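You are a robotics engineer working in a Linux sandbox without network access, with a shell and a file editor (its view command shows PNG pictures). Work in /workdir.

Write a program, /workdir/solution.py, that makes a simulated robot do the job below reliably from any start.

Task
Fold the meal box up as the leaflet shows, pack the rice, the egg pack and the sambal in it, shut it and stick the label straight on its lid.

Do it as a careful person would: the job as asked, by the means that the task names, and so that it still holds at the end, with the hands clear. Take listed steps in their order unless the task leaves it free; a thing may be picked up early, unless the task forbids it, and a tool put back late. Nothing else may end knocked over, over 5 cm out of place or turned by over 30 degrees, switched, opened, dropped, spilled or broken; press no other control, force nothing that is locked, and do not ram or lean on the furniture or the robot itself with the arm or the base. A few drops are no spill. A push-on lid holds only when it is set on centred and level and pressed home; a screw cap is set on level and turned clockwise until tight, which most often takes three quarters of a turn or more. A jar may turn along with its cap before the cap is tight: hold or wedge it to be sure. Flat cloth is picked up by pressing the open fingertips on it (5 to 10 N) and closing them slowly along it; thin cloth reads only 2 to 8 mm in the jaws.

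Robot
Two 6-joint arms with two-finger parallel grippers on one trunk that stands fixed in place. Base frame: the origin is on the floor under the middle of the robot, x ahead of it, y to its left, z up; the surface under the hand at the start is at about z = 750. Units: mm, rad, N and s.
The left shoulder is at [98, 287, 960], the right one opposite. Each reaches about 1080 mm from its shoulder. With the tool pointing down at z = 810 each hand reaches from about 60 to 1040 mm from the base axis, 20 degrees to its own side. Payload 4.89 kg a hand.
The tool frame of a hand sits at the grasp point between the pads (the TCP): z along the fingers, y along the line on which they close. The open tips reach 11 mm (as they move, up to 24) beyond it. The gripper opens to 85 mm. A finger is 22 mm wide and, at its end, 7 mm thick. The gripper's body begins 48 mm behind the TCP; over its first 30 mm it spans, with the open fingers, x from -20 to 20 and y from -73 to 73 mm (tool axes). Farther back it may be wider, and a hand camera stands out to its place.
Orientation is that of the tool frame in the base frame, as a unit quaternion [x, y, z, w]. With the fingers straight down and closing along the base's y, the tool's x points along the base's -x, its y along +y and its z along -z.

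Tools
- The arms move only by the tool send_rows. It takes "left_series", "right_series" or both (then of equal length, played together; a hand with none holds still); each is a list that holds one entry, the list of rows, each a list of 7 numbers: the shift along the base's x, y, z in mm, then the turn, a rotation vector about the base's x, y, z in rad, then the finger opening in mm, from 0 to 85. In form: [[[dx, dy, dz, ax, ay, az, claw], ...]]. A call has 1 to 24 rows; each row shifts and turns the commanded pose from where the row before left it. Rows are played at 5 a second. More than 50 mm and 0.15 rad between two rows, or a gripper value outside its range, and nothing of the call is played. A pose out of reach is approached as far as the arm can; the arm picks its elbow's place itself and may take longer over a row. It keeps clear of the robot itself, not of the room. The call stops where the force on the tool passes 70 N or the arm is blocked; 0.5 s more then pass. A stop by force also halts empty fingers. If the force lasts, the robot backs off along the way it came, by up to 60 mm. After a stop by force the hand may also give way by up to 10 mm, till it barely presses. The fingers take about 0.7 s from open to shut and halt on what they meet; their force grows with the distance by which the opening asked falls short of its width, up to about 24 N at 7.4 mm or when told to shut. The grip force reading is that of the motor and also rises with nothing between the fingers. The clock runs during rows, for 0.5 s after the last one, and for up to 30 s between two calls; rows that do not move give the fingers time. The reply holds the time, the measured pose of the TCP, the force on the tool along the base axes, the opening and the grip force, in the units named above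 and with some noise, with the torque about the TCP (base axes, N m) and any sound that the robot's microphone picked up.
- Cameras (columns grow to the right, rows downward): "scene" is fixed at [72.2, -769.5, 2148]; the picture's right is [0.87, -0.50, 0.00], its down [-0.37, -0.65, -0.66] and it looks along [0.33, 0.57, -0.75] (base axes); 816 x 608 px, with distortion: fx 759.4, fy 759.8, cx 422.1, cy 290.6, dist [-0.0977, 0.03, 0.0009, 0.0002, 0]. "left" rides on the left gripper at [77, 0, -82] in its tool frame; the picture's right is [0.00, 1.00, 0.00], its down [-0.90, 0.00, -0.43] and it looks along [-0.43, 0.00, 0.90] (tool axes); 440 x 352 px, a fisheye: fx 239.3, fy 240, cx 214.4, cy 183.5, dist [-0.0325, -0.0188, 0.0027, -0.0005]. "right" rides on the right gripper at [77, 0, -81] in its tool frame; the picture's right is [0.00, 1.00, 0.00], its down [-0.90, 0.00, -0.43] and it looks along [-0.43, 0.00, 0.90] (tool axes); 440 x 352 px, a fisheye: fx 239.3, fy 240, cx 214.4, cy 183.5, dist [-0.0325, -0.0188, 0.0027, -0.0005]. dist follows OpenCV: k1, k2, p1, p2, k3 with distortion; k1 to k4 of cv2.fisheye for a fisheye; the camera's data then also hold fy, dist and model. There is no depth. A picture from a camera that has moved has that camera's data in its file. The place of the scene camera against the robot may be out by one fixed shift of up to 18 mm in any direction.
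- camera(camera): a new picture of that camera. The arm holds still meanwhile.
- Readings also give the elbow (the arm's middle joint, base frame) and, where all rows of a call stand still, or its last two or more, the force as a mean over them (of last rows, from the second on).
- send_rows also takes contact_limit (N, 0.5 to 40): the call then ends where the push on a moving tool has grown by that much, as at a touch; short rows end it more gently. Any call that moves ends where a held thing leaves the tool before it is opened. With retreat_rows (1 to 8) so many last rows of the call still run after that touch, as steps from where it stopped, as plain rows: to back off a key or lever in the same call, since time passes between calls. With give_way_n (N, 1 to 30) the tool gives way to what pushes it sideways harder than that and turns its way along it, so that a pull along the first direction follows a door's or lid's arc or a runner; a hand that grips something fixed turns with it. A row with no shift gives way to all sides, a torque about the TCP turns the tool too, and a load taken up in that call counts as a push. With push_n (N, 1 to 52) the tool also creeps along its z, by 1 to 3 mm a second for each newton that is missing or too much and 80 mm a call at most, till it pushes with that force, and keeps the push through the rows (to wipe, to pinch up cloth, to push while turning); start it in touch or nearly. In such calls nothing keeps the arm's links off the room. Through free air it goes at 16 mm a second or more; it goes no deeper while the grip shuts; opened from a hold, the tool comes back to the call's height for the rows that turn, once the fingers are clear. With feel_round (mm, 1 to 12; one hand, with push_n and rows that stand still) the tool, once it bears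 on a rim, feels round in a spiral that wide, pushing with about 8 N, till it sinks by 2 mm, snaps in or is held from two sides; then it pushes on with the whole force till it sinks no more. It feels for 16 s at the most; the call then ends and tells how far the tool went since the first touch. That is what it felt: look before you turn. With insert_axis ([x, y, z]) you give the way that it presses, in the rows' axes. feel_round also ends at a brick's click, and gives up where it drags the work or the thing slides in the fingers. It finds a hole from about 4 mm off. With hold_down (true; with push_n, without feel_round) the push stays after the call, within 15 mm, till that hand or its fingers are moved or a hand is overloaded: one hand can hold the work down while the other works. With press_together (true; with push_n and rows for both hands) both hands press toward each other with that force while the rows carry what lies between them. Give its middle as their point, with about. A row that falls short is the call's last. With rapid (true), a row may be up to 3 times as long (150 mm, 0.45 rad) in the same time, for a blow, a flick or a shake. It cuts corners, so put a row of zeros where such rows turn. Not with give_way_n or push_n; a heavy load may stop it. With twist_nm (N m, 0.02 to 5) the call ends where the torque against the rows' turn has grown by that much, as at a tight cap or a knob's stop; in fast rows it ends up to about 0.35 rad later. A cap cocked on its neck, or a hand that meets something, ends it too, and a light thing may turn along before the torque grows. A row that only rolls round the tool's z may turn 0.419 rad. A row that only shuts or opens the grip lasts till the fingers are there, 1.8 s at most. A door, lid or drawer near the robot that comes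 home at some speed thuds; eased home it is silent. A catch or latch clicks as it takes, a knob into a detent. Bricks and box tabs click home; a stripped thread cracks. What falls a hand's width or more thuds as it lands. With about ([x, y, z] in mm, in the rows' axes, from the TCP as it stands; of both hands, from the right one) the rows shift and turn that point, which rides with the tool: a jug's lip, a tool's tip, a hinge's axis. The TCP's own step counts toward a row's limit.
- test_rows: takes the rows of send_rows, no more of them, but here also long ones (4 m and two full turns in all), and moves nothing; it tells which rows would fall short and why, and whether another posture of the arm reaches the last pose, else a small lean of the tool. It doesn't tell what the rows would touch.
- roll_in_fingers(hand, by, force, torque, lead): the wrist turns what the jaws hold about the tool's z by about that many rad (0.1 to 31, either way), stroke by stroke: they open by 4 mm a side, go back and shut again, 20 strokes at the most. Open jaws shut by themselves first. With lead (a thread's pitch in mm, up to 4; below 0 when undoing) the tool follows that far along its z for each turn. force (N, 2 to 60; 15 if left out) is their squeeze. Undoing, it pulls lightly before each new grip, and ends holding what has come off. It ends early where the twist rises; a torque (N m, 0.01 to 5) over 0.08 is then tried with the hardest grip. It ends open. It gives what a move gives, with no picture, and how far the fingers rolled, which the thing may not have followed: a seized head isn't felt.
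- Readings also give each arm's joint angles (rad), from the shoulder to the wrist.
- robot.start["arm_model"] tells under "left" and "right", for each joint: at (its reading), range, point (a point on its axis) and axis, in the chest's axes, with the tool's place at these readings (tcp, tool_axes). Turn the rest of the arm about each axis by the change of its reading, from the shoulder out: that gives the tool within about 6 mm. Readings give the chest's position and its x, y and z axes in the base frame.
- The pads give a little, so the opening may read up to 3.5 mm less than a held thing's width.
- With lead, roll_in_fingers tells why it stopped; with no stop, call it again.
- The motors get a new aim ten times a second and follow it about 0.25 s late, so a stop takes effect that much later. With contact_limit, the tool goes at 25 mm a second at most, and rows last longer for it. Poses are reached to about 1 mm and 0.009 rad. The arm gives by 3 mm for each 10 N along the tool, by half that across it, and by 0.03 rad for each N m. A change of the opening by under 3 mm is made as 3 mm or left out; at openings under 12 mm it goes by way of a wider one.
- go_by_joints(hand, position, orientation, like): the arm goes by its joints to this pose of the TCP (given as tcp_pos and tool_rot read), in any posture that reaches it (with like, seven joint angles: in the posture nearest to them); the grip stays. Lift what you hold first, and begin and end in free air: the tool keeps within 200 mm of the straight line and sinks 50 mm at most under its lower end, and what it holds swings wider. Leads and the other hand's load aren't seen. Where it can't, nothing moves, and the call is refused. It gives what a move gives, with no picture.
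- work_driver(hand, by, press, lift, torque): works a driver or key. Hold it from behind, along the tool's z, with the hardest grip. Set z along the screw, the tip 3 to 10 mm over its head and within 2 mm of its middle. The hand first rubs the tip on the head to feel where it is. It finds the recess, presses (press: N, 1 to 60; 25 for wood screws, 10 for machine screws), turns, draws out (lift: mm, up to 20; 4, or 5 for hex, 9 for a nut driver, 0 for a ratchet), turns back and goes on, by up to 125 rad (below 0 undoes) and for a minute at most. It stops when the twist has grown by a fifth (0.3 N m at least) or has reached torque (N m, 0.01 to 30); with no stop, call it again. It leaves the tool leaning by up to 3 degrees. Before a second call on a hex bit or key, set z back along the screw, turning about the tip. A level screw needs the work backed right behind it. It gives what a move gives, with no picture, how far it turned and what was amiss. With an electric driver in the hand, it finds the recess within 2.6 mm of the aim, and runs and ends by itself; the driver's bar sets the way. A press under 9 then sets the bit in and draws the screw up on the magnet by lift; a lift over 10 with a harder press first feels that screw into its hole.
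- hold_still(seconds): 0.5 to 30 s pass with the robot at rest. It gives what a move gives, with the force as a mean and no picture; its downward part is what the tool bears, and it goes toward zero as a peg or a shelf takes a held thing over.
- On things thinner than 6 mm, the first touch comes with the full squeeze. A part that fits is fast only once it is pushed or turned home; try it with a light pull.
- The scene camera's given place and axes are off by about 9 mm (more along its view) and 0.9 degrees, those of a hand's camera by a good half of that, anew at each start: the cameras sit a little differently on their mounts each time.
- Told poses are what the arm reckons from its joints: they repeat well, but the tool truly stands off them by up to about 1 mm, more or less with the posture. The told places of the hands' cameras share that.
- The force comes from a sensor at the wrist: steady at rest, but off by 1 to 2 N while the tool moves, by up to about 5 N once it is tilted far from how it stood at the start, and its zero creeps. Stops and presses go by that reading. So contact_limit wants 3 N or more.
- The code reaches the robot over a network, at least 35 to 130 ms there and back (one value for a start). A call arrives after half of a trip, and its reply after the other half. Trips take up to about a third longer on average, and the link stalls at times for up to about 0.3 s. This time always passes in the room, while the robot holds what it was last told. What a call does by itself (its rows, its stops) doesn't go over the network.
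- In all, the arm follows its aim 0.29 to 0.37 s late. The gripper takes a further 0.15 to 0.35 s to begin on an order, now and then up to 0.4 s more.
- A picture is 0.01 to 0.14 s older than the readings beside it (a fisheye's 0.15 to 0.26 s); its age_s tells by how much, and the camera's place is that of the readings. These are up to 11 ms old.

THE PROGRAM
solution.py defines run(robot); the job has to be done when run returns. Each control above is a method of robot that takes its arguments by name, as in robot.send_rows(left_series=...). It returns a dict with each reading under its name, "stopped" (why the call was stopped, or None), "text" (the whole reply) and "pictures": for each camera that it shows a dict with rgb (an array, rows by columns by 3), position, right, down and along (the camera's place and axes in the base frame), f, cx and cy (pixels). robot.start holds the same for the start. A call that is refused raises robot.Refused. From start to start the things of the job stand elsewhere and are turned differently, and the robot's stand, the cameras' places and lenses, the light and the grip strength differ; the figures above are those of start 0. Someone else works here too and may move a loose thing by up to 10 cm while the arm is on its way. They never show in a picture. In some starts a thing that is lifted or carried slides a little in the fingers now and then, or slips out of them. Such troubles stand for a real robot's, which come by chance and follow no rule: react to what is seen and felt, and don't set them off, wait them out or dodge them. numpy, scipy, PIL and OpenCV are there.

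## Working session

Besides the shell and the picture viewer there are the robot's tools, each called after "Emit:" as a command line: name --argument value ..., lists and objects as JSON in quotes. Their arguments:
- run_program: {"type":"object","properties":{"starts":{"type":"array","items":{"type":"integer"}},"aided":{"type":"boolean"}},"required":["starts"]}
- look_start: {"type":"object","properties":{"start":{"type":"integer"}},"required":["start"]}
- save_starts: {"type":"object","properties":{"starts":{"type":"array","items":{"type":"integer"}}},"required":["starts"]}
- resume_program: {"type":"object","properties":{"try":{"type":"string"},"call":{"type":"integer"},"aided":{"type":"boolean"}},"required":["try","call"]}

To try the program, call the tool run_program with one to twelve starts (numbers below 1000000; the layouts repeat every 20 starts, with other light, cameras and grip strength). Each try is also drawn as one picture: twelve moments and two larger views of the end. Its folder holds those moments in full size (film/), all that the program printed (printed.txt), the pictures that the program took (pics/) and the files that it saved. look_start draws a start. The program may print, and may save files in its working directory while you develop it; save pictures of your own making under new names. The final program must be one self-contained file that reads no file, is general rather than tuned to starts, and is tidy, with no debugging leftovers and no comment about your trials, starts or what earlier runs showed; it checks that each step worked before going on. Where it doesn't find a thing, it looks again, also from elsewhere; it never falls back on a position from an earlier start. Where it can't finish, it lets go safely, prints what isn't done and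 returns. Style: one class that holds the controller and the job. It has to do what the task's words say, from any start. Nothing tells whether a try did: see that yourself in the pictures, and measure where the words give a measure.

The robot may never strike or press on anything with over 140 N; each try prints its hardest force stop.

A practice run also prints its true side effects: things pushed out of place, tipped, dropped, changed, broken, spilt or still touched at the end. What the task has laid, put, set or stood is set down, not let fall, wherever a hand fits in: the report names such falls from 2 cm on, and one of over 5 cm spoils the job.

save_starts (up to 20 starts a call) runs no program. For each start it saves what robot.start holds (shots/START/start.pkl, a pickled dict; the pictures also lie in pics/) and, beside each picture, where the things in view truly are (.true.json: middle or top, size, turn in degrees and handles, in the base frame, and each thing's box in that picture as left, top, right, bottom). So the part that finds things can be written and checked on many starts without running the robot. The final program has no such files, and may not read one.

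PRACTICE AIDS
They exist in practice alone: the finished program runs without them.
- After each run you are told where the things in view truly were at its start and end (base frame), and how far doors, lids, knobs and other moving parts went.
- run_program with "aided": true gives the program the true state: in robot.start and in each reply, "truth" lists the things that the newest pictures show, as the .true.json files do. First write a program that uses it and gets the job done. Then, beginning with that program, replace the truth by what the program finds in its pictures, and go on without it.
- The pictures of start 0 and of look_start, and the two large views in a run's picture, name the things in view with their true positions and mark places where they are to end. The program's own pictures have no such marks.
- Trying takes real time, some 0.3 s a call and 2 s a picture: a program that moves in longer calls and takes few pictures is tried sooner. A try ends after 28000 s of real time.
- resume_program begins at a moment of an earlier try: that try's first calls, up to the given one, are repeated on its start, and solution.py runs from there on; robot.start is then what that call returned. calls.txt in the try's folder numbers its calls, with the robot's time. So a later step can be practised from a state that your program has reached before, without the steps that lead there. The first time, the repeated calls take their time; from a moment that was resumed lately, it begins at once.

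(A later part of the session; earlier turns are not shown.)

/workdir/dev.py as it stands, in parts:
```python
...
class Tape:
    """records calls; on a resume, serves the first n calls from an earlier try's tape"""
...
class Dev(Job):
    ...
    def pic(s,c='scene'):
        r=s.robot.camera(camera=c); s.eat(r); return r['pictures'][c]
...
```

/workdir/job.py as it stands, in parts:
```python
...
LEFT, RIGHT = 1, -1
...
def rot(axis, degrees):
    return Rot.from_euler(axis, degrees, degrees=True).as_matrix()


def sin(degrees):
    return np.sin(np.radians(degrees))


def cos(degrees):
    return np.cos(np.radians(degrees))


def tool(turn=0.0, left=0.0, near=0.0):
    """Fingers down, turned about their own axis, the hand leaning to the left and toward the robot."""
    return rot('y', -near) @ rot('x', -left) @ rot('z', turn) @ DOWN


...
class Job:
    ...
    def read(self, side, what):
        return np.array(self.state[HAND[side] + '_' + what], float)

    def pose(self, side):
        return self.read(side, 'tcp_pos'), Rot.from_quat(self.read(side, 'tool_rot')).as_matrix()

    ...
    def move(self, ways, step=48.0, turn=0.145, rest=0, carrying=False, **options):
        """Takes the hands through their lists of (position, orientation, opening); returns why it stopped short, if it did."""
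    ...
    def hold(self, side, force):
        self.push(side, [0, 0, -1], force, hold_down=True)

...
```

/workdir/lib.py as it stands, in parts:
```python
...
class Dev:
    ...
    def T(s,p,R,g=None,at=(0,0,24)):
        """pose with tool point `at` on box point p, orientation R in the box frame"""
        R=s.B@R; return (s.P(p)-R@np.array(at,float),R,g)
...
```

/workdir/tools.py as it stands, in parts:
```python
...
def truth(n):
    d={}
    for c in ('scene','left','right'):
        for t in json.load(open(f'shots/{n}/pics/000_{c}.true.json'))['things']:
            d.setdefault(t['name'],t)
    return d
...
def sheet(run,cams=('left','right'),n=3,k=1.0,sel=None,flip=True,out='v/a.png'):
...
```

Emit:
resume_program --try "048_start0" --call 178 --aided true

```text
start 0: the program ran to its end; ended at 431 s after 20 calls; force stops 0; side effects: meal label feed is still touched; picture: runs/050_start0/film.png
truly, at the start (base frame, mm): meal box middle [505.0, 119.0, 751.0], turned -92.0 degrees; rice middle [712.0, 333.0, 768.0], turned 15.0 degrees; meal box inside top [509.0, 119.0, 753.0], turned -92.0 degrees; egg pack middle [690.0, 415.0, 768.0], turned 15.0 degrees; sambal middle [670.0, 493.0, 767.0], turned 15.0 degrees; label middle [673.0, -202.0, 825.0], turned -94.0 degrees; meal box right back ear middle [596.0, -6.0, 751.0], turned to 0.0 degrees (shut 90.0, open 0.0); meal box right outer wall middle [500.0, -16.0, 751.0], turned to -0.0 degrees (shut 90.0, open 0.0); meal box right wall top middle [499.0, -56.0, 751.0], turned to 0.0 degrees (shut 90.0, open 0.0); meal box right inner wall middle [498.0, -95.0, 751.0], turned to 0.0 degrees (shut 90.0, open 0.0); meal board middle [689.0, 420.0, 765.0], turned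 15.0 degrees; meal box right lid wing middle [693.0, -2.0, 751.0], turned to 0.0 degrees (shut 90.0, open 0.0); meal box left inner wall middle [512.0, 333.0, 751.0], turned to 0.0 degrees (shut 90.0, open 0.0); meal box back wall middle [602.0, 116.0, 751.0], turned to -0.0 degrees (shut 90.0, open 0.0); meal box right front ear middle [405.0, 0.0, 751.0], turned to -0.0 degrees (shut 90.0, open 0.0); meal box left wall top middle [511.0, 294.0, 751.0], turned to 0.0 degrees (shut 90.0, open 0.0)
truly, at the end (base frame, mm): label middle [674.0, -202.0, 825.0], turned -94.0 degrees; label feeder middle [710.0, -205.0, 787.0], turned -94.0 degrees; meal box right wall top middle [499.0, -38.0, 825.0], turned to 88.7 degrees (shut 90.0, open 0.0); meal box right outer wall middle [498.0, -41.0, 788.0], turned to 89.6 degrees (shut 90.0, open 0.0); meal box back wall middle [579.0, 41.0, 788.0], turned to 91.0 degrees (shut 90.0, open 0.0); meal box lid middle [521.0, 55.0, 822.0], turned to 91.2 degrees (shut 90.0, open 0.0); meal box tuck flap middle [465.0, 68.0, 787.0], turned to 88.4 degrees (shut 90.0, open 0.0); meal box front wall middle [462.0, 69.0, 788.0], turned to 89.3 degrees (shut 90.0, open 0.0); meal box left wall top middle [543.0, 147.0, 825.0], turned to 86.2 degrees (shut 90.0, open 0.0); meal box left inner wall middle [542.0, 144.0, 789.0], turned to 93.2 degrees (shut 90.0, open 0.0); meal box leaflet middle [977.0, 120.0, 883.0], turned -95.0 degrees; folded yellow t-shirt middle [645.0, -626.0, 760.0], turned -91.0 degrees; folded yellow t-shirt middle [642.0, -630.0, 781.0], turned -89.0 degrees
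truly, parts that move: meal box right back ear turns from 90 (shut) to 0 (open) degrees: 0 at the start, 0 to 0 on the way, 0 at the end; meal box right outer wall turns from 90 (shut) to 0 (open) degrees: -0 at the start, -0 to 89.6 on the way, 89.6 at the end; meal box right wall top turns from 90 (shut) to 0 (open) degrees: 0 at the start, 0 to 88.7 on the way, 88.7 at the end; meal box right inner wall turns from 90 (shut) to 0 (open) degrees: 0 at the start, 0 to 90.7 on the way, 90.7 at the end; meal box right lid wing turns from 90 (shut) to 0 (open) degrees: 0 at the start, 0 to 89.2 on the way, 89.2 at the end; meal box left inner wall turns from 90 (shut) to 0 (open) degrees: 0 at the start, 0 to 93.2 on the way, 93.2 at the end; meal box back wall turns from 90 (shut) to 0 (open) degrees: -0 at the start, -0 to 91 on the way, 91 at the end; meal box right front ear turns from 90 (shut) to 0 (open) degrees: -0 at the start, -0 to -0 on the way, -0 at the end
[510.  60. -10.]
None
None
pinched #178 t=410.8 |r [168.4 -222.8 77.3] F[-1.7 -0.4 2.1] w3 | labe[205.9 -216.2 77. ] y-81 t0
held #181 t=416.0 |l [264.9 -206.6 81. ] F[-9.6 -0.1 45.5] w0 |r [168.3 -222.8 77.9] F[0.9 -0.3 1.4] w3 | labe[205.9 -216.2 78. ] y-81 t0
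peel 32 20 None #182 t=417.9 |r [171.4 -222.3 86.8] F[1.2 -0.9 -1. ] w1 | labe[205.9 -216.2 83. ] y-81 t0
peel 45 20 None #184 t=420.0 |r [173.9 -222. 90.9] F[2. -0.6 -0.8] w1 | labe[206.9 -216. 85. ] y-81 t0
peel 60 20 None #186 t=422.0 |r [178.4 -221.2 94.6] F[2.6 -2.6 1. ] w1 | labe[206.9 -216. 88. ] y-81 t0
peel 60 23 None #188 t=423.8 |r [178. -221.4 94.5] F[6.1 -1.2 -5.3] w1 | 
peel 60 26 None #190 t=425.6 |l [265.1 -206.6 81. ] F[-11.4 0.4 46.6] w0 |r [177.3 -221.9 94.1] F[10.5 -1.3 -10.9] w1 | labe[206.9 -216. 87. ] y-81 t0
peel 60 29 None #192 t=427.4 |r [177. -222. 94.6] F[12.8 2.4 -15.8] w1 | 
peel 60 32 None #194 t=429.3 |r [174.9 -222.3 97.3] F[11.9 0.6 -16. ] w1 | 
     >> ['stopped in row 5 (right hand): the held thing left the tool; the commanded pose is now the measured one']
peel 60 36 stopped in row 5 (right hand): the held thing left the tool; the commanded pose is now the measured one #196 t=430.6 |r [169. -221.8 107.7] F[-1. 0.2 -1.4] w0 | labe[206.9 -216. 75. ] y-81 t0
48.92057967185974
```

```bash
cd /workdir; cat > lab.py <<'E'
from dev import *
import os
def label_test(robot):
    d=Dev(robot); K=int(os.getcwd().split('start')[-1])//20
    L=d.truth['label']; o=np.array(L['centre']); A=rot('z',L['yaw']+90)
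    def pinch(a,v,z,near,op=0,back=0,roll=0):
        r=A@rot('x',roll)@tool(90,near=near)
        return o+A@[a,v,z]-r[:,2]*(24+back),r,op
    def note(t):
        L=d.truth.get('label'); p,r=d.pose(RIGHT)
        print(t,A.T@(p+24*r[:,2]-o),'F',A.T@d.read(RIGHT,'force'),'w',d.read(RIGHT,'gripper_width'),L and (A.T@(np.array(L['centre'])-o),L['tilt']))
    r=A@tool(-90,left=35); v=-35 if K in(2,5) else 0; a0=-29; H=-15.3; L0=H-a0
    d.move({RIGHT:[pinch(a0,v,60,30,40,70),pinch(a0,v,2,58,40,50),pinch(a0,v,2,58,30)],LEFT:[(o+A@[58,80,90]-r[:,2]*24,r,0),(o+A@[58,0,5]-r[:,2]*24,r,0)]},rest=1)
    d.hold(LEFT,45); d.pic('left')
    d.move({RIGHT:[pinch(a0,v,4,58)]},rest=2); note('pinched')
    def P(ang,L,near=None,dv=0): return pinch(H-L*cos(ang),v+dv,L*sin(ang),min(58,90-ang) if near is None else near)
    arc=lambda top:[P(a,L0) for a in range(32,top+1,10)]
    ex=(3,6,9,12,16,22,32,50,80)
    if K==0: way=[arc(62)]+[[P(62,L0+e)] for e in ex]
    if K==1: way=[[pinch(a0-e,0,4,58)] for e in ex]
    if K==2: way=[arc(92)]+[[pinch(H,v+e*0.5,L0+e*.87,0,roll=-min(e*2,50))] for e in ex]
    if K==3: way=[arc(132)]+[[P(132,L0+e,-40)] for e in ex]
    if K==4: way=[arc(92)]+[[pinch(H+e*.7,0,L0+e*.7,0)] for e in ex]
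    if K==5: way=[arc(92)]+[[pinch(H+e*.5,v,L0+e*.87,0)] for e in ex]
    if K==6: way=[[pinch(a0-e*.7,0,2-e*.7,58)] for e in ex[:6]]
    for w in way:
        st=d.move({RIGHT:w},step=6,rest=3,carrying=True); note(f'{st}'[:20]); d.pic('right')
        if st: break
    d.pic('left')
E
cp solution.py sol_steps.py
cat > solution.py <<'E'
import sys; sys.path.insert(0,'/workdir')
from lab import *
def run(robot): label_test(Tape(robot))
E
```

```text
(no output)
```

Emit:
run_program --starts '[0,20,40,60,80,100]' --aided true

```text
start 0: the program ran to its end; ended at 22 s after 21 calls; force stops 0; side effects: meal label feed is still touched; picture: runs/051_start0/film.png
truly, at the start (base frame, mm): meal box middle [505.0, 119.0, 751.0], turned -92.0 degrees; rice middle [712.0, 333.0, 768.0], turned 15.0 degrees; meal box inside top [509.0, 119.0, 753.0], turned -92.0 degrees; egg pack middle [690.0, 415.0, 768.0], turned 15.0 degrees; sambal middle [670.0, 493.0, 767.0], turned 15.0 degrees; label middle [673.0, -202.0, 825.0], turned -94.0 degrees; meal box right back ear middle [596.0, -6.0, 751.0], turned to 0.0 degrees (shut 90.0, open 0.0); meal box right outer wall middle [500.0, -16.0, 751.0], turned to -0.0 degrees (shut 90.0, open 0.0); meal box right wall top middle [499.0, -56.0, 751.0], turned to 0.0 degrees (shut 90.0, open 0.0); meal box right inner wall middle [498.0, -95.0, 751.0], turned to 0.0 degrees (shut 90.0, open 0.0); meal board middle [689.0, 420.0, 765.0], turned 15.0 degrees; meal box right lid wing middle [693.0, -2.0, 751.0], turned to 0.0 degrees (shut 90.0, open 0.0); meal box left inner wall middle [512.0, 333.0, 751.0], turned to 0.0 degrees (shut 90.0, open 0.0); meal box back wall middle [602.0, 116.0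, 751.0], turned to -0.0 degrees (shut 90.0, open 0.0); meal box right front ear middle [405.0, 0.0, 751.0], turned to -0.0 degrees (shut 90.0, open 0.0); meal box left wall top middle [511.0, 294.0, 751.0], turned to 0.0 degrees (shut 90.0, open 0.0)
truly, at the end (base frame, mm): meal box middle [505.0, 119.0, 751.0], turned -92.0 degrees; rice middle [712.0, 333.0, 768.0], turned 15.0 degrees; meal box inside top [509.0, 119.0, 753.0], turned -92.0 degrees; egg pack middle [690.0, 415.0, 768.0], turned 15.0 degrees; label middle [673.0, -202.0, 825.0], turned -94.0 degrees; label feeder middle [710.0, -205.0, 787.0], turned -94.0 degrees; meal box right inner wall middle [498.0, -95.0, 751.0], turned to 0.0 degrees (shut 90.0, open 0.0); meal box right lid wing middle [693.0, -2.0, 751.0], turned to 0.0 degrees (shut 90.0, open 0.0); meal box right wall top middle [499.0, -56.0, 751.0], turned to 0.0 degrees (shut 90.0, open 0.0); meal box right outer wall middle [500.0, -16.0, 751.0], turned to -0.0 degrees (shut 90.0, open 0.0); meal box lid middle [697.0, 112.0, 751.0], turned to -0.0 degrees (shut 90.0, open 0.0); meal box tuck flap middle [789.0, 109.0, 751.0], turned to -0.0 degrees (shut 90.0, open 0.0); meal box right front ear middle [405.0, 0.0, 751.0], turned to -0.0 degrees (shut 90.0, open 0.0); meal box back wall middle [602.0, 116.0, 751.0], turned to -0.0 degrees (shut 90.0, open 0.0); meal box leaflet middle [977.0, 120.0, 883.0], turned -95.0 degrees; meal box front wall middle [408.0, 122.0, 751.0], turned to 0.0 degrees (shut 90.0, open 0.0)
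truly, parts that move: meal box right back ear turns from 90 (shut) to 0 (open) degrees: 0 at the start, 0 to 0 on the way, 0 at the end; meal box right outer wall turns from 90 (shut) to 0 (open) degrees: -0 at the start, -0 to -0 on the way, -0 at the end; meal box right wall top turns from 90 (shut) to 0 (open) degrees: 0 at the start, 0 to 0 on the way, 0 at the end; meal box right inner wall turns from 90 (shut) to 0 (open) degrees: 0 at the start, 0 to 0 on the way, 0 at the end; meal box right lid wing turns from 90 (shut) to 0 (open) degrees: 0 at the start, 0 to 0 on the way, 0 at the end; meal box left inner wall turns from 90 (shut) to 0 (open) degrees: 0 at the start, 0 to 0 on the way, 0 at the end; meal box back wall turns from 90 (shut) to 0 (open) degrees: -0 at the start, -0 to -0 on the way, -0 at the end; meal box right front ear turns from 90 (shut) to 0 (open) degrees: -0 at the start, -0 to -0 on the way, -0 at the end
pinched [-28.4  -0.1   7.9] F [2.4 0.2 3.3] w 0.4 (array([0., 0., 8.]), 0)
None [-22.5   0.1  13.8] F [ 1.2 -1.3  1.6] w 0.4 (array([ 1. ,  0.1, 13. ]), 0)
None [-22.4   0.1  13.9] F [ 4.2 -0.7 -3.9] w 0.4 (array([ 1. ,  0.1, 13. ]), 0)
None [-22.7   0.2  13.9] F [ 11.3   1.9 -10.9] w 0.4 (array([ 1. ,  0.1, 13. ]), 0)
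None [-22.9   0.1  14.2] F [ 14.3   0.7 -14.2] w 0.4 (array([ 1. ,  0.1, 13. ]), 0)
None [-23.9   0.   16.1] F [ 15.2   1.2 -16.3] w 0.4 (array([ 0.,  0., 13.]), 0)
None [-25.4  -0.2  19.2] F [ 14.4   1.6 -18.3] w 0.4 (array([ 0.,  0., 13.]), 0)
None [-29.6  -0.6  22.9] F [ 13.5   1.  -20.6] w 0.4 (array([ 0.,  0., 13.]), 0)
     >> ['stopped in row 5 (right hand): the held thing left the tool; the commanded pose is now the measured one']
stopped in row 5 (ri [-37.6  -0.   40.9] F [-0.8  0.3 -1. ] w 0.0 (array([0., 0., 0.]), 0)

start 20: the program ran to its end; ended at 19 s after 19 calls; force stops 0; side effects: meal label feed is still touched; picture: runs/051_start20/film.png
truly, at the start (base frame, mm): meal box middle [505.0, 119.0, 751.0], turned -92.0 degrees; rice middle [712.0, 333.0, 768.0], turned 15.0 degrees; meal box inside top [509.0, 119.0, 753.0], turned -92.0 degrees; egg pack middle [690.0, 415.0, 768.0], turned 15.0 degrees; sambal middle [670.0, 493.0, 767.0], turned 15.0 degrees; label middle [673.0, -202.0, 825.0], turned -94.0 degrees; meal box right back ear middle [596.0, -6.0, 751.0], turned to 0.0 degrees (shut 90.0, open 0.0); meal box right outer wall middle [500.0, -16.0, 751.0], turned to -0.0 degrees (shut 90.0, open 0.0); meal box right wall top middle [499.0, -56.0, 751.0], turned to 0.0 degrees (shut 90.0, open 0.0); meal box left inner wall middle [512.0, 333.0, 751.0], turned to 0.0 degrees (shut 90.0, open 0.0); meal box right inner wall middle [498.0, -95.0, 751.0], turned to 0.0 degrees (shut 90.0, open 0.0); meal board middle [689.0, 420.0, 765.0], turned 15.0 degrees; meal box left wall top middle [511.0, 294.0, 751.0], turned to 0.0 degrees (shut 90.0, open 0.0); meal box right lid wing middle [693.0, -2.0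, 751.0], turned to 0.0 degrees (shut 90.0, open 0.0); meal box back wall middle [602.0, 116.0, 751.0], turned to -0.0 degrees (shut 90.0, open 0.0); meal box right front ear middle [405.0, 0.0, 751.0], turned to -0.0 degrees (shut 90.0, open 0.0)
truly, at the end (base frame, mm): meal box middle [505.0, 119.0, 751.0], turned -92.0 degrees; rice middle [712.0, 333.0, 768.0], turned 15.0 degrees; meal box inside top [509.0, 119.0, 753.0], turned -92.0 degrees; egg pack middle [690.0, 415.0, 768.0], turned 15.0 degrees; sambal middle [670.0, 493.0, 767.0], turned 15.0 degrees; label middle [673.0, -202.0, 825.0], turned -94.0 degrees; label feeder middle [710.0, -205.0, 787.0], turned -94.0 degrees; meal box right inner wall middle [498.0, -95.0, 751.0], turned to 0.0 degrees (shut 90.0, open 0.0); meal box right wall top middle [499.0, -56.0, 751.0], turned to 0.0 degrees (shut 90.0, open 0.0); meal box right back ear middle [596.0, -6.0, 751.0], turned to 0.0 degrees (shut 90.0, open 0.0); meal box right lid wing middle [693.0, -2.0, 751.0], turned to 0.0 degrees (shut 90.0, open 0.0); meal box right outer wall middle [500.0, -16.0, 751.0], turned to -0.0 degrees (shut 90.0, open 0.0); meal box right front ear middle [405.0, 0.0, 751.0], turned to -0.0 degrees (shut 90.0, open 0.0); meal box lid middle [697.0, 112.0, 751.0], turned to -0.0 degrees (shut 90.0, open 0.0); meal box tuck flap middle [789.0, 109.0, 751.0], turned to -0.0 degrees (shut 90.0, open 0.0); meal box back wall middle [602.0, 116.0, 751.0], turned to -0.0 degrees (shut 90.0, open 0.0)
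truly, parts that move: meal box right back ear turns from 90 (shut) to 0 (open) degrees: 0 at the start, 0 to 0 on the way, 0 at the end; meal box right outer wall turns from 90 (shut) to 0 (open) degrees: -0 at the start, -0 to -0 on the way, -0 at the end; meal box right wall top turns from 90 (shut) to 0 (open) degrees: 0 at the start, 0 to 0 on the way, 0 at the end; meal box left inner wall turns from 90 (shut) to 0 (open) degrees: 0 at the start, 0 to 0 on the way, 0 at the end; meal box right inner wall turns from 90 (shut) to 0 (open) degrees: 0 at the start, 0 to 0 on the way, 0 at the end; meal box left wall top turns from 90 (shut) to 0 (open) degrees: 0 at the start, 0 to 0 on the way, 0 at the end; meal box right lid wing turns from 90 (shut) to 0 (open) degrees: 0 at the start, 0 to 0 on the way, 0 at the end; meal box back wall turns from 90 (shut) to 0 (open) degrees: -0 at the start, -0 to -0 on the way, -0 at the end
pinched [-28.2   0.9   8.5] F [5.8 2.3 5.5] w 0.4 (array([0., 0., 8.]), 0)
None [-28.3   1.    8.4] F [12.9  1.1  4.5] w 0.7 (array([0., 0., 8.]), 0)
None [-28.5   0.8   8.2] F [20.8  3.1  4.1] w 0.7 (array([0., 0., 7.]), 0)
None [-29.    0.7   7.7] F [28.9  2.9  2.4] w 1.3 (array([0., 0., 7.]), 0)
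None [-29.7   0.8   6.7] F [35.8  4.5  0.7] w 1.6 (array([0., 0., 6.]), 0)
None [-32.8   0.4   6.2] F [38.5  4.9 -1.1] w 2.0 (array([0., 0., 5.]), 0)
None [-40.8  -0.1   4.6] F [33.5  2.1 -2.7] w 1.6 (array([0., 0., 3.]), 0)
     >> ['stopped in row 4 (right hand): the held thing left the tool; the commanded pose is now the measured one']
stopped in row 4 (ri [-61.7   1.    5.1] F [ 0.7  0.  -0.6] w 0.0 (array([0., 0., 0.]), 0)

start 40: the program ran to its end; ended at 24 s after 23 calls; force stops 0; side effects: meal label feed is still touched; meal label is still touched; picture: runs/051_start40/film.png
truly, at the start (base frame, mm): meal box middle [505.0, 119.0, 751.0], turned -92.0 degrees; rice middle [712.0, 333.0, 768.0], turned 15.0 degrees; meal box inside top [509.0, 119.0, 753.0], turned -92.0 degrees; egg pack middle [690.0, 415.0, 768.0], turned 15.0 degrees; sambal middle [670.0, 493.0, 767.0], turned 15.0 degrees; label middle [673.0, -202.0, 825.0], turned -94.0 degrees; meal box right back ear middle [596.0, -6.0, 751.0], turned to 0.0 degrees (shut 90.0, open 0.0); meal box right outer wall middle [500.0, -16.0, 751.0], turned to -0.0 degrees (shut 90.0, open 0.0); meal box right wall top middle [499.0, -56.0, 751.0], turned to 0.0 degrees (shut 90.0, open 0.0); meal box right inner wall middle [498.0, -95.0, 751.0], turned to 0.0 degrees (shut 90.0, open 0.0); meal box right lid wing middle [693.0, -2.0, 751.0], turned to 0.0 degrees (shut 90.0, open 0.0); meal box back wall middle [602.0, 116.0, 751.0], turned to -0.0 degrees (shut 90.0, open 0.0); meal box right front ear middle [405.0, 0.0, 751.0], turned to -0.0 degrees (shut 90.0, open 0.0); meal box lid middle [697.0, 112.0, 751.0], turned to -0.0 degrees (shut 90.0, open 0.0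); label feeder middle [710.0, -204.0, 787.0], turned -94.0 degrees; meal board middle [689.0, 420.0, 765.0], turned 15.0 degrees
truly, at the end (base frame, mm): meal box middle [505.0, 119.0, 751.0], turned -92.0 degrees; egg pack middle [690.0, 415.0, 768.0], turned 15.0 degrees; label middle [680.0, -204.0, 856.0], turned -100.0 degrees; label feeder middle [711.0, -205.0, 787.0], turned -94.0 degrees; meal box right lid wing middle [693.0, -2.0, 751.0], turned to 0.0 degrees (shut 90.0, open 0.0); meal box right inner wall middle [498.0, -95.0, 751.0], turned to 0.0 degrees (shut 90.0, open 0.0); meal box right back ear middle [596.0, -6.0, 751.0], turned to 0.0 degrees (shut 90.0, open 0.0); meal box right wall top middle [499.0, -56.0, 751.0], turned to 0.0 degrees (shut 90.0, open 0.0); meal box right outer wall middle [500.0, -16.0, 751.0], turned to -0.0 degrees (shut 90.0, open 0.0); meal box lid middle [697.0, 112.0, 751.0], turned to -0.0 degrees (shut 90.0, open 0.0); meal box back wall middle [602.0, 116.0, 751.0], turned to -0.0 degrees (shut 90.0, open 0.0); meal box right front ear middle [405.0, 0.0, 751.0], turned to -0.0 degrees (shut 90.0, open 0.0); meal box leaflet middle [977.0, 120.0, 883.0], turned -95.0 degrees; folded yellow t-shirt middle [645.0, -626.0, 760.0], turned -91.0 degrees; folded yellow t-shirt middle [642.0, -630.0, 781.0], turned -89.0 degrees; meal box front wall middle [408.0, 122.0, 751.0], turned to 0.0 degrees (shut 90.0, open 0.0)
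truly, parts that move: meal box right back ear turns from 90 (shut) to 0 (open) degrees: 0 at the start, 0 to 0 on the way, 0 at the end; meal box right outer wall turns from 90 (shut) to 0 (open) degrees: -0 at the start, -0 to -0 on the way, -0 at the end; meal box right wall top turns from 90 (shut) to 0 (open) degrees: 0 at the start, 0 to 0 on the way, 0 at the end; meal box right inner wall turns from 90 (shut) to 0 (open) degrees: 0 at the start, 0 to 0 on the way, 0 at the end; meal box right lid wing turns from 90 (shut) to 0 (open) degrees: 0 at the start, 0 to 0 on the way, 0 at the end; meal box back wall turns from 90 (shut) to 0 (open) degrees: -0 at the start, -0 to -0 on the way, -0 at the end; meal box right front ear turns from 90 (shut) to 0 (open) degrees: -0 at the start, -0 to -0 on the way, -0 at the end; meal box lid turns from 90 (shut) to 0 (open) degrees: -0 at the start, -0 to -0 on the way, -0 at the end
pinched [-28.4 -34.1   8.6] F [ 5.7 -0.3  4.5] w 0.4 (array([2. , 0.1, 8. ]), 0)
None [-14.6 -34.3  16.9] F [5.7 0.5 3.4] w 0.4 (array([ 2. ,  0.1, 15. ]), 0)
None [-15.1 -32.6  19. ] F [5.8 0.8 0.6] w 0.4 (array([ 2. ,  0.1, 17. ]), 0)
None [-16.6 -31.4  20.2] F [-5.7 -1.1  3.8] w 0.4 (array([ 0.1, -1. , 19. ]), 0)
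None [-16.3 -29.3  21.3] F [-3.3 -3.4  1.2] w 0.4 (array([ 0.,  0., 20.]), 0)
None [-16.1 -27.1  24.4] F [-2.2  0.7  0.9] w 0.4 (array([ 0.,  0., 22.]), 4)
None [-14.8 -26.3  27.5] F [ 1.2 -1.6  1.7] w 0.4 (array([ 3.1, -1.8, 24. ]), 6)
     >> ['the right wrist leant on something, up to 16 N']
None [-13.8 -27.   30.5] F [ 0.2 -1.3  2. ] w 0.4 (array([ 4.3, -3.7, 25. ]), 8)
     >> ['the left wrist leant on something, up to 27 N']
None [-13.4 -27.4  30.9] F [ 0.4 -1.3  1.8] w 0.4 (array([ 5.3, -3.6, 26. ]), 9)
     >> ['the right wrist leant on something, up to 46 N', 'hardest press of base, trunk or arm so far: 35 N', 'stopped in row 6 (right hand): the arm was blocked (hand on the other arm); the commanded pose is now the measured one']
stopped in row 6 (ri [-13.2 -22.4  42.5] F [ 0.2 -1.8  1.2] w 0.4 (array([ 6.1, -1.6, 32. ]), 21)

start 60: the program ran to its end; ended at 24 s after 17 calls; force stops 1, the hardest at 79 N; side effects: meal label feed is still touched; meal label is still touched; picture: runs/051_start60/film.png
truly, at the start (base frame, mm): meal box middle [505.0, 119.0, 751.0], turned -92.0 degrees; rice middle [712.0, 333.0, 768.0], turned 15.0 degrees; meal box inside top [509.0, 119.0, 753.0], turned -92.0 degrees; egg pack middle [690.0, 415.0, 768.0], turned 15.0 degrees; sambal middle [670.0, 493.0, 767.0], turned 15.0 degrees; label middle [673.0, -202.0, 825.0], turned -94.0 degrees; label feeder middle [710.0, -204.0, 787.0], turned -94.0 degrees; meal box right back ear middle [596.0, -6.0, 751.0], turned to 0.0 degrees (shut 90.0, open 0.0); meal box right inner wall middle [498.0, -95.0, 751.0], turned to 0.0 degrees (shut 90.0, open 0.0); meal box right wall top middle [499.0, -56.0, 751.0], turned to 0.0 degrees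 (shut 90.0, open 0.0); meal box right lid wing middle [693.0, -2.0, 751.0], turned to 0.0 degrees (shut 90.0, open 0.0); meal box right outer wall middle [500.0, -16.0, 751.0], turned to -0.0 degrees (shut 90.0, open 0.0); meal box left inner wall middle [512.0, 333.0, 751.0], turned to 0.0 degrees (shut 90.0, open 0.0); meal box back wall middle [602.0, 116.0, 751.0], turned to -0.0 degrees (shut 90.0, open 0.0); meal box right front ear middle [405.0, 0.0, 751.0], turned to -0.0 degrees (shut 90.0, open 0.0); meal box lid middle [697.0, 112.0, 751.0], turned to -0.0 degrees (shut 90.0, open 0.0)
truly, at the end (base frame, mm): meal box middle [505.0, 119.0, 751.0], turned -92.0 degrees; rice middle [712.0, 333.0, 768.0], turned 15.0 degrees; meal box inside top [509.0, 119.0, 753.0], turned -92.0 degrees; egg pack middle [690.0, 415.0, 768.0], turned 15.0 degrees; label middle [665.0, -202.0, 849.0], turned -91.0 degrees; label feeder middle [697.0, -203.0, 795.0], turned -91.0 degrees; meal box right lid wing middle [693.0, -2.0, 751.0], turned to 0.0 degrees (shut 90.0, open 0.0); meal box right inner wall middle [498.0, -95.0, 751.0], turned to 0.0 degrees (shut 90.0, open 0.0); meal box right back ear middle [596.0, -6.0, 751.0], turned to 0.0 degrees (shut 90.0, open 0.0); meal box right wall top middle [499.0, -56.0, 751.0], turned to 0.0 degrees (shut 90.0, open 0.0); meal box right outer wall middle [500.0, -16.0, 751.0], turned to -0.0 degrees (shut 90.0, open 0.0); meal box tuck flap middle [789.0, 109.0, 751.0], turned to -0.0 degrees (shut 90.0, open 0.0); meal box lid middle [697.0, 112.0, 751.0], turned to -0.0 degrees (shut 90.0, open 0.0); meal box back wall middle [602.0, 116.0, 751.0], turned to -0.0 degrees (shut 90.0, open 0.0); meal box right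 front ear middle [405.0, 0.0, 751.0], turned to -0.0 degrees (shut 90.0, open 0.0); meal box leaflet middle [977.0, 120.0, 883.0], turned -95.0 degrees
truly, parts that move: meal box right back ear turns from 90 (shut) to 0 (open) degrees: 0 at the start, 0 to 0 on the way, 0 at the end; meal box right inner wall turns from 90 (shut) to 0 (open) degrees: 0 at the start, 0 to 0 on the way, 0 at the end; meal box right wall top turns from 90 (shut) to 0 (open) degrees: 0 at the start, 0 to 0 on the way, 0 at the end; meal box right lid wing turns from 90 (shut) to 0 (open) degrees: 0 at the start, 0 to 0 on the way, 0 at the end; meal box right outer wall turns from 90 (shut) to 0 (open) degrees: -0 at the start, -0 to -0 on the way, -0 at the end; meal box left inner wall turns from 90 (shut) to 0 (open) degrees: 0 at the start, 0 to 0 on the way, 0 at the end; meal box back wall turns from 90 (shut) to 0 (open) degrees: -0 at the start, -0 to -0 on the way, -0 at the end; meal box right front ear turns from 90 (shut) to 0 (open) degrees: -0 at the start, -0 to -0 on the way, -0 at the end
pinched [-28.1  -0.2   7.6] F [ 4.1 -3.9  2.6] w 0.4 (array([1. , 0.1, 8. ]), 0)
None [-16.5  -1.1  35.5] F [-39.8  -6.1  -1.8] w 3.2 (array([-6. , -0.4, 26. ]), 9)
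None [-14.4  -1.   32.7] F [-35.2  -5.5  -0.5] w 1.4 (array([-7. , -0.5, 25. ]), 8)
None [-14.2  -1.1  32.9] F [-38.9  -4.8  -6.2] w 1.4 (array([-7. , -0.5, 25. ]), 8)
None [-13.1  -1.1  33.3] F [-44.5  -4.7 -14.3] w 1.4 (array([-7. , -0.5, 25. ]), 8)
None [-12.1  -1.3  33.5] F [-50.1  -4.6 -22.2] w 1.1 (array([-6. , -0.4, 25. ]), 9)
     >> ['stopped in row 2 (left hand): the force on the tool passed its limit at 79 N (the readings are from after the stop) (hand on the other arm); the commanded pose is now the measured one']
stopped in row 2 (le [-13.7  -2.   29. ] F [ -1.9  -0.2 -14.4] w 0.4 (array([-9. , -0.6, 22. ]), 7)

start 80: the program ran to its end; ended at 26 s after 23 calls; force stops 0; side effects: meal label feed is still touched; picture: runs/051_start80/film.png
truly, at the start (base frame, mm): meal box middle [505.0, 119.0, 751.0], turned -92.0 degrees; rice middle [712.0, 333.0, 768.0], turned 15.0 degrees; meal box inside top [509.0, 119.0, 753.0], turned -92.0 degrees; egg pack middle [690.0, 415.0, 768.0], turned 15.0 degrees; sambal middle [670.0, 493.0, 767.0], turned 15.0 degrees; label middle [673.0, -202.0, 825.0], turned -94.0 degrees; meal box right back ear middle [596.0, -6.0, 751.0], turned to 0.0 degrees (shut 90.0, open 0.0); meal box right outer wall middle [500.0, -16.0, 751.0], turned to -0.0 degrees (shut 90.0, open 0.0); meal box right wall top middle [499.0, -56.0, 751.0], turned to 0.0 degrees (shut 90.0, open 0.0); meal box right inner wall middle [498.0, -95.0, 751.0], turned to 0.0 degrees (shut 90.0, open 0.0); meal box left inner wall middle [512.0, 333.0, 751.0], turned to 0.0 degrees (shut 90.0, open 0.0); meal box right lid wing middle [693.0, -2.0, 751.0], turned to 0.0 degrees (shut 90.0, open 0.0); meal box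 left wall top middle [511.0, 294.0, 751.0], turned to 0.0 degrees (shut 90.0, open 0.0); meal box back wall middle [602.0, 116.0, 751.0], turned to -0.0 degrees (shut 90.0, open 0.0); meal board middle [689.0, 420.0, 765.0], turned 15.0 degrees; meal box right front ear middle [405.0, 0.0, 751.0], turned to -0.0 degrees (shut 90.0, open 0.0)
truly, at the end (base frame, mm): meal box middle [505.0, 119.0, 751.0], turned -92.0 degrees; meal box inside top [509.0, 119.0, 753.0], turned -92.0 degrees; label middle [674.0, -202.0, 825.0], turned -94.0 degrees; label feeder middle [711.0, -205.0, 787.0], turned -94.0 degrees; meal box right lid wing middle [693.0, -2.0, 751.0], turned to 0.0 degrees (shut 90.0, open 0.0); meal box right back ear middle [596.0, -6.0, 751.0], turned to 0.0 degrees (shut 90.0, open 0.0); meal box right inner wall middle [498.0, -95.0, 751.0], turned to 0.0 degrees (shut 90.0, open 0.0); meal box right wall top middle [499.0, -56.0, 751.0], turned to 0.0 degrees (shut 90.0, open 0.0); meal box right outer wall middle [500.0, -16.0, 751.0], turned to -0.0 degrees (shut 90.0, open 0.0); meal box tuck flap middle [789.0, 109.0, 751.0], turned to -0.0 degrees (shut 90.0, open 0.0); meal box lid middle [697.0, 112.0, 751.0], turned to -0.0 degrees (shut 90.0, open 0.0); meal box back wall middle [602.0, 116.0, 751.0], turned to -0.0 degrees (shut 90.0, open 0.0); meal box right front ear middle [405.0, 0.0, 751.0], turned to -0.0 degrees (shut 90.0, open 0.0); meal box leaflet middle [977.0, 120.0, 883.0], turned -95.0 degrees; meal box left lid wing middle [701.0, 227.0, 751.0], turned to 0.0 degrees (shut 90.0, open 0.0); folded yellow t-shirt middle [645.0, -626.0, 760.0], turned -91.0 degrees
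truly, parts that move: meal box right back ear turns from 90 (shut) to 0 (open) degrees: 0 at the start, 0 to 0 on the way, 0 at the end; meal box right outer wall turns from 90 (shut) to 0 (open) degrees: -0 at the start, -0 to -0 on the way, -0 at the end; meal box right wall top turns from 90 (shut) to 0 (open) degrees: 0 at the start, 0 to 0 on the way, 0 at the end; meal box right inner wall turns from 90 (shut) to 0 (open) degrees: 0 at the start, 0 to 0 on the way, 0 at the end; meal box left inner wall turns from 90 (shut) to 0 (open) degrees: 0 at the start, 0 to 0 on the way, 0 at the end; meal box right lid wing turns from 90 (shut) to 0 (open) degrees: 0 at the start, 0 to 0 on the way, 0 at the end; meal box left wall top turns from 90 (shut) to 0 (open) degrees: 0 at the start, 0 to 0 on the way, 0 at the end; meal box back wall turns from 90 (shut) to 0 (open) degrees: -0 at the start, -0 to -0 on the way, -0 at the end
pinched [-31.1   0.5  10.3] F [-6.6  0.9  8.1] w 0.9 (array([0., 0., 7.]), 0)
None [-13.7   0.2  19.5] F [ 1.9  0.2 10.2] w 0.3 (array([ 1. ,  0.1, 15. ]), 0)
None [-13.8   0.2  19.4] F [-1.9 -0.3  7.4] w 0.3 (array([ 1. ,  0.1, 15. ]), 0)
None [-13.2   0.2  19.4] F [-6.  -1.9  3.4] w 0.3 (array([ 1. ,  0.1, 15. ]), 0)
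None [-12.8   0.2  19.3] F [-7.7 -1.3 -2.5] w 0.9 (array([ 1. ,  0.1, 15. ]), 0)
None [-11.5   0.   19.3] F [-9.4 -3.9 -4.2] w 1.2 (array([ 1. ,  0.1, 15. ]), 0)
None [-10.2  -0.3  19.2] F [-10.4  -2.4 -10. ] w 1.5 (array([ 1. ,  0.1, 15. ]), 0)
None [-6.5  0.  21.8] F [-12.2  -0.9 -14.3] w 2.4 (array([ 2. ,  0.1, 17. ]), 1)
None [ 1.1  0.3 27.6] F [-11.6  -0.9 -17. ] w 2.4 (array([ 4. ,  0.3, 18. ]), 2)
     >> ['stopped in row 6 (right hand): the held thing left the tool; the commanded pose is now the measured one']
stopped in row 6 (ri [19.6  1.1 49.8] F [0.5 0.5 0.5] w 0.0 (array([1. , 0.1, 0. ]), 0)

start 100: the program ran to its end; ended at 31 s after 25 calls; force stops 0; side effects: meal label feed is still touched; meal label is still touched; picture: runs/051_start100/film.png
truly, at the start (base frame, mm): meal box middle [505.0, 119.0, 751.0], turned -92.0 degrees; rice middle [712.0, 333.0, 768.0], turned 15.0 degrees; meal box inside top [509.0, 119.0, 753.0], turned -92.0 degrees; egg pack middle [690.0, 415.0, 768.0], turned 15.0 degrees; sambal middle [670.0, 493.0, 767.0], turned 15.0 degrees; label middle [673.0, -202.0, 825.0], turned -94.0 degrees; meal box right wall top middle [499.0, -56.0, 751.0], turned to 0.0 degrees (shut 90.0, open 0.0); meal box right inner wall middle [498.0, -95.0, 751.0], turned to 0.0 degrees (shut 90.0, open 0.0); meal box right back ear middle [596.0, -6.0, 751.0], turned to 0.0 degrees (shut 90.0, open 0.0); meal box right outer wall middle [500.0, -16.0, 751.0], turned to -0.0 degrees (shut 90.0, open 0.0); meal box left inner wall middle [512.0, 333.0, 751.0], turned to 0.0 degrees (shut 90.0, open 0.0); label feeder middle [710.0, -204.0, 787.0], turned -94.0 degrees; meal box left wall top middle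 [511.0, 294.0, 751.0], turned to 0.0 degrees (shut 90.0, open 0.0); meal box right lid wing middle [693.0, -2.0, 751.0], turned to 0.0 degrees (shut 90.0, open 0.0); meal box right front ear middle [405.0, 0.0, 751.0], turned to -0.0 degrees (shut 90.0, open 0.0); meal box left outer wall middle [509.0, 254.0, 751.0], turned to -0.0 degrees (shut 90.0, open 0.0)
truly, at the end (base frame, mm): meal box middle [505.0, 119.0, 751.0], turned -92.0 degrees; rice middle [712.0, 333.0, 768.0], turned 15.0 degrees; meal box inside top [509.0, 119.0, 753.0], turned -92.0 degrees; egg pack middle [690.0, 415.0, 768.0], turned 15.0 degrees; sambal middle [670.0, 493.0, 767.0], turned 15.0 degrees; label middle [690.0, -205.0, 874.0], turned -80.0 degrees; label feeder middle [711.0, -205.0, 787.0], turned -94.0 degrees; meal box right lid wing middle [693.0, -2.0, 751.0], turned to 0.0 degrees (shut 90.0, open 0.0); meal box right back ear middle [596.0, -6.0, 751.0], turned to 0.0 degrees (shut 90.0, open 0.0); meal box right inner wall middle [498.0, -95.0, 751.0], turned to 0.0 degrees (shut 90.0, open 0.0); meal box right wall top middle [499.0, -56.0, 751.0], turned to 0.0 degrees (shut 90.0, open 0.0); meal box right outer wall middle [500.0, -16.0, 751.0], turned to -0.0 degrees (shut 90.0, open 0.0); meal box lid middle [697.0, 112.0, 751.0], turned to -0.0 degrees (shut 90.0, open 0.0); meal box tuck flap middle [789.0, 109.0, 751.0], turned to -0.0 degrees (shut 90.0, open 0.0); meal box back wall middle [602.0, 116.0, 751.0], turned to -0.0 degrees (shut 90.0, open 0.0); meal box right front ear middle [405.0, 0.0, 751.0], turned to -0.0 degrees (shut 90.0, open 0.0)
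truly, parts that move: meal box right wall top turns from 90 (shut) to 0 (open) degrees: 0 at the start, 0 to 0 on the way, 0 at the end; meal box right inner wall turns from 90 (shut) to 0 (open) degrees: 0 at the start, 0 to 0 on the way, 0 at the end; meal box right back ear turns from 90 (shut) to 0 (open) degrees: 0 at the start, 0 to 0 on the way, 0 at the end; meal box right outer wall turns from 90 (shut) to 0 (open) degrees: -0 at the start, -0 to -0 on the way, -0 at the end; meal box left inner wall turns from 90 (shut) to 0 (open) degrees: 0 at the start, 0 to 0 on the way, 0 at the end; meal box left wall top turns from 90 (shut) to 0 (open) degrees: 0 at the start, 0 to 0 on the way, 0 at the end; meal box right lid wing turns from 90 (shut) to 0 (open) degrees: 0 at the start, 0 to 0 on the way, 0 at the end; meal box right front ear turns from 90 (shut) to 0 (open) degrees: -0 at the start, -0 to -0 on the way, -0 at the end
pinched [-27.8 -34.9   8.3] F [10.4 -5.1  5.3] w 0.3 (array([2. , 0.1, 8. ]), 0)
None [-15.  -35.   16.5] F [ 5.9 -1.1  3. ] w 0.3 (array([ 2. ,  0.1, 15. ]), 0)
None [-15.4 -35.   16.7] F [ 3.7 -1.8 -2.6] w 0.3 (array([ 2. ,  0.1, 15. ]), 0)
None [-15.1 -34.9  16.7] F [-2.1 -1.7 -7.7] w 0.3 (array([ 2. ,  0.1, 15. ]), 0)
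None [-14.4 -35.1  19.2] F [-6.7 -2.  -0.1] w 0.3 (array([ 2. ,  0.1, 17. ]), 5)
None [ -9.7 -34.2  23.6] F [ 0.   0.  -0.2] w 0.3 (array([ 7. ,  0.5, 19. ]), 14)
None [ -7.8 -34.8  27.2] F [-0.1  0.1 -0.4] w 0.3 (array([ 9. ,  0.6, 21. ]), 19)
None [ -5.  -34.6  32.3] F [-0.5 -0.2  0.1] w 0.3 (array([11. ,  0.8, 24. ]), 31)
None [  0.5 -34.6  41.1] F [-0.2 -0.1 -0.2] w 0.3 (array([17. ,  1.2, 28. ]), 47)
None [  9.4 -34.6  56.7] F [-0.1  0.3  0. ] w 0.3 (array([24. ,  0.7, 36. ]), 59)
None [ 24.3 -34.8  82.5] F [ 0.  -0.2  0.2] w 0.3 (array([17.2, -1.8, 49. ]), 74)
```

```bash
cd /workdir; python -c "
from tools import *
sheet('051_start100',cams=('right','left'),n=4,k=1.0,sel=[2,3,6,7,8,9,10,11,12,13],flip=False)"
```

```text
(no output)
```

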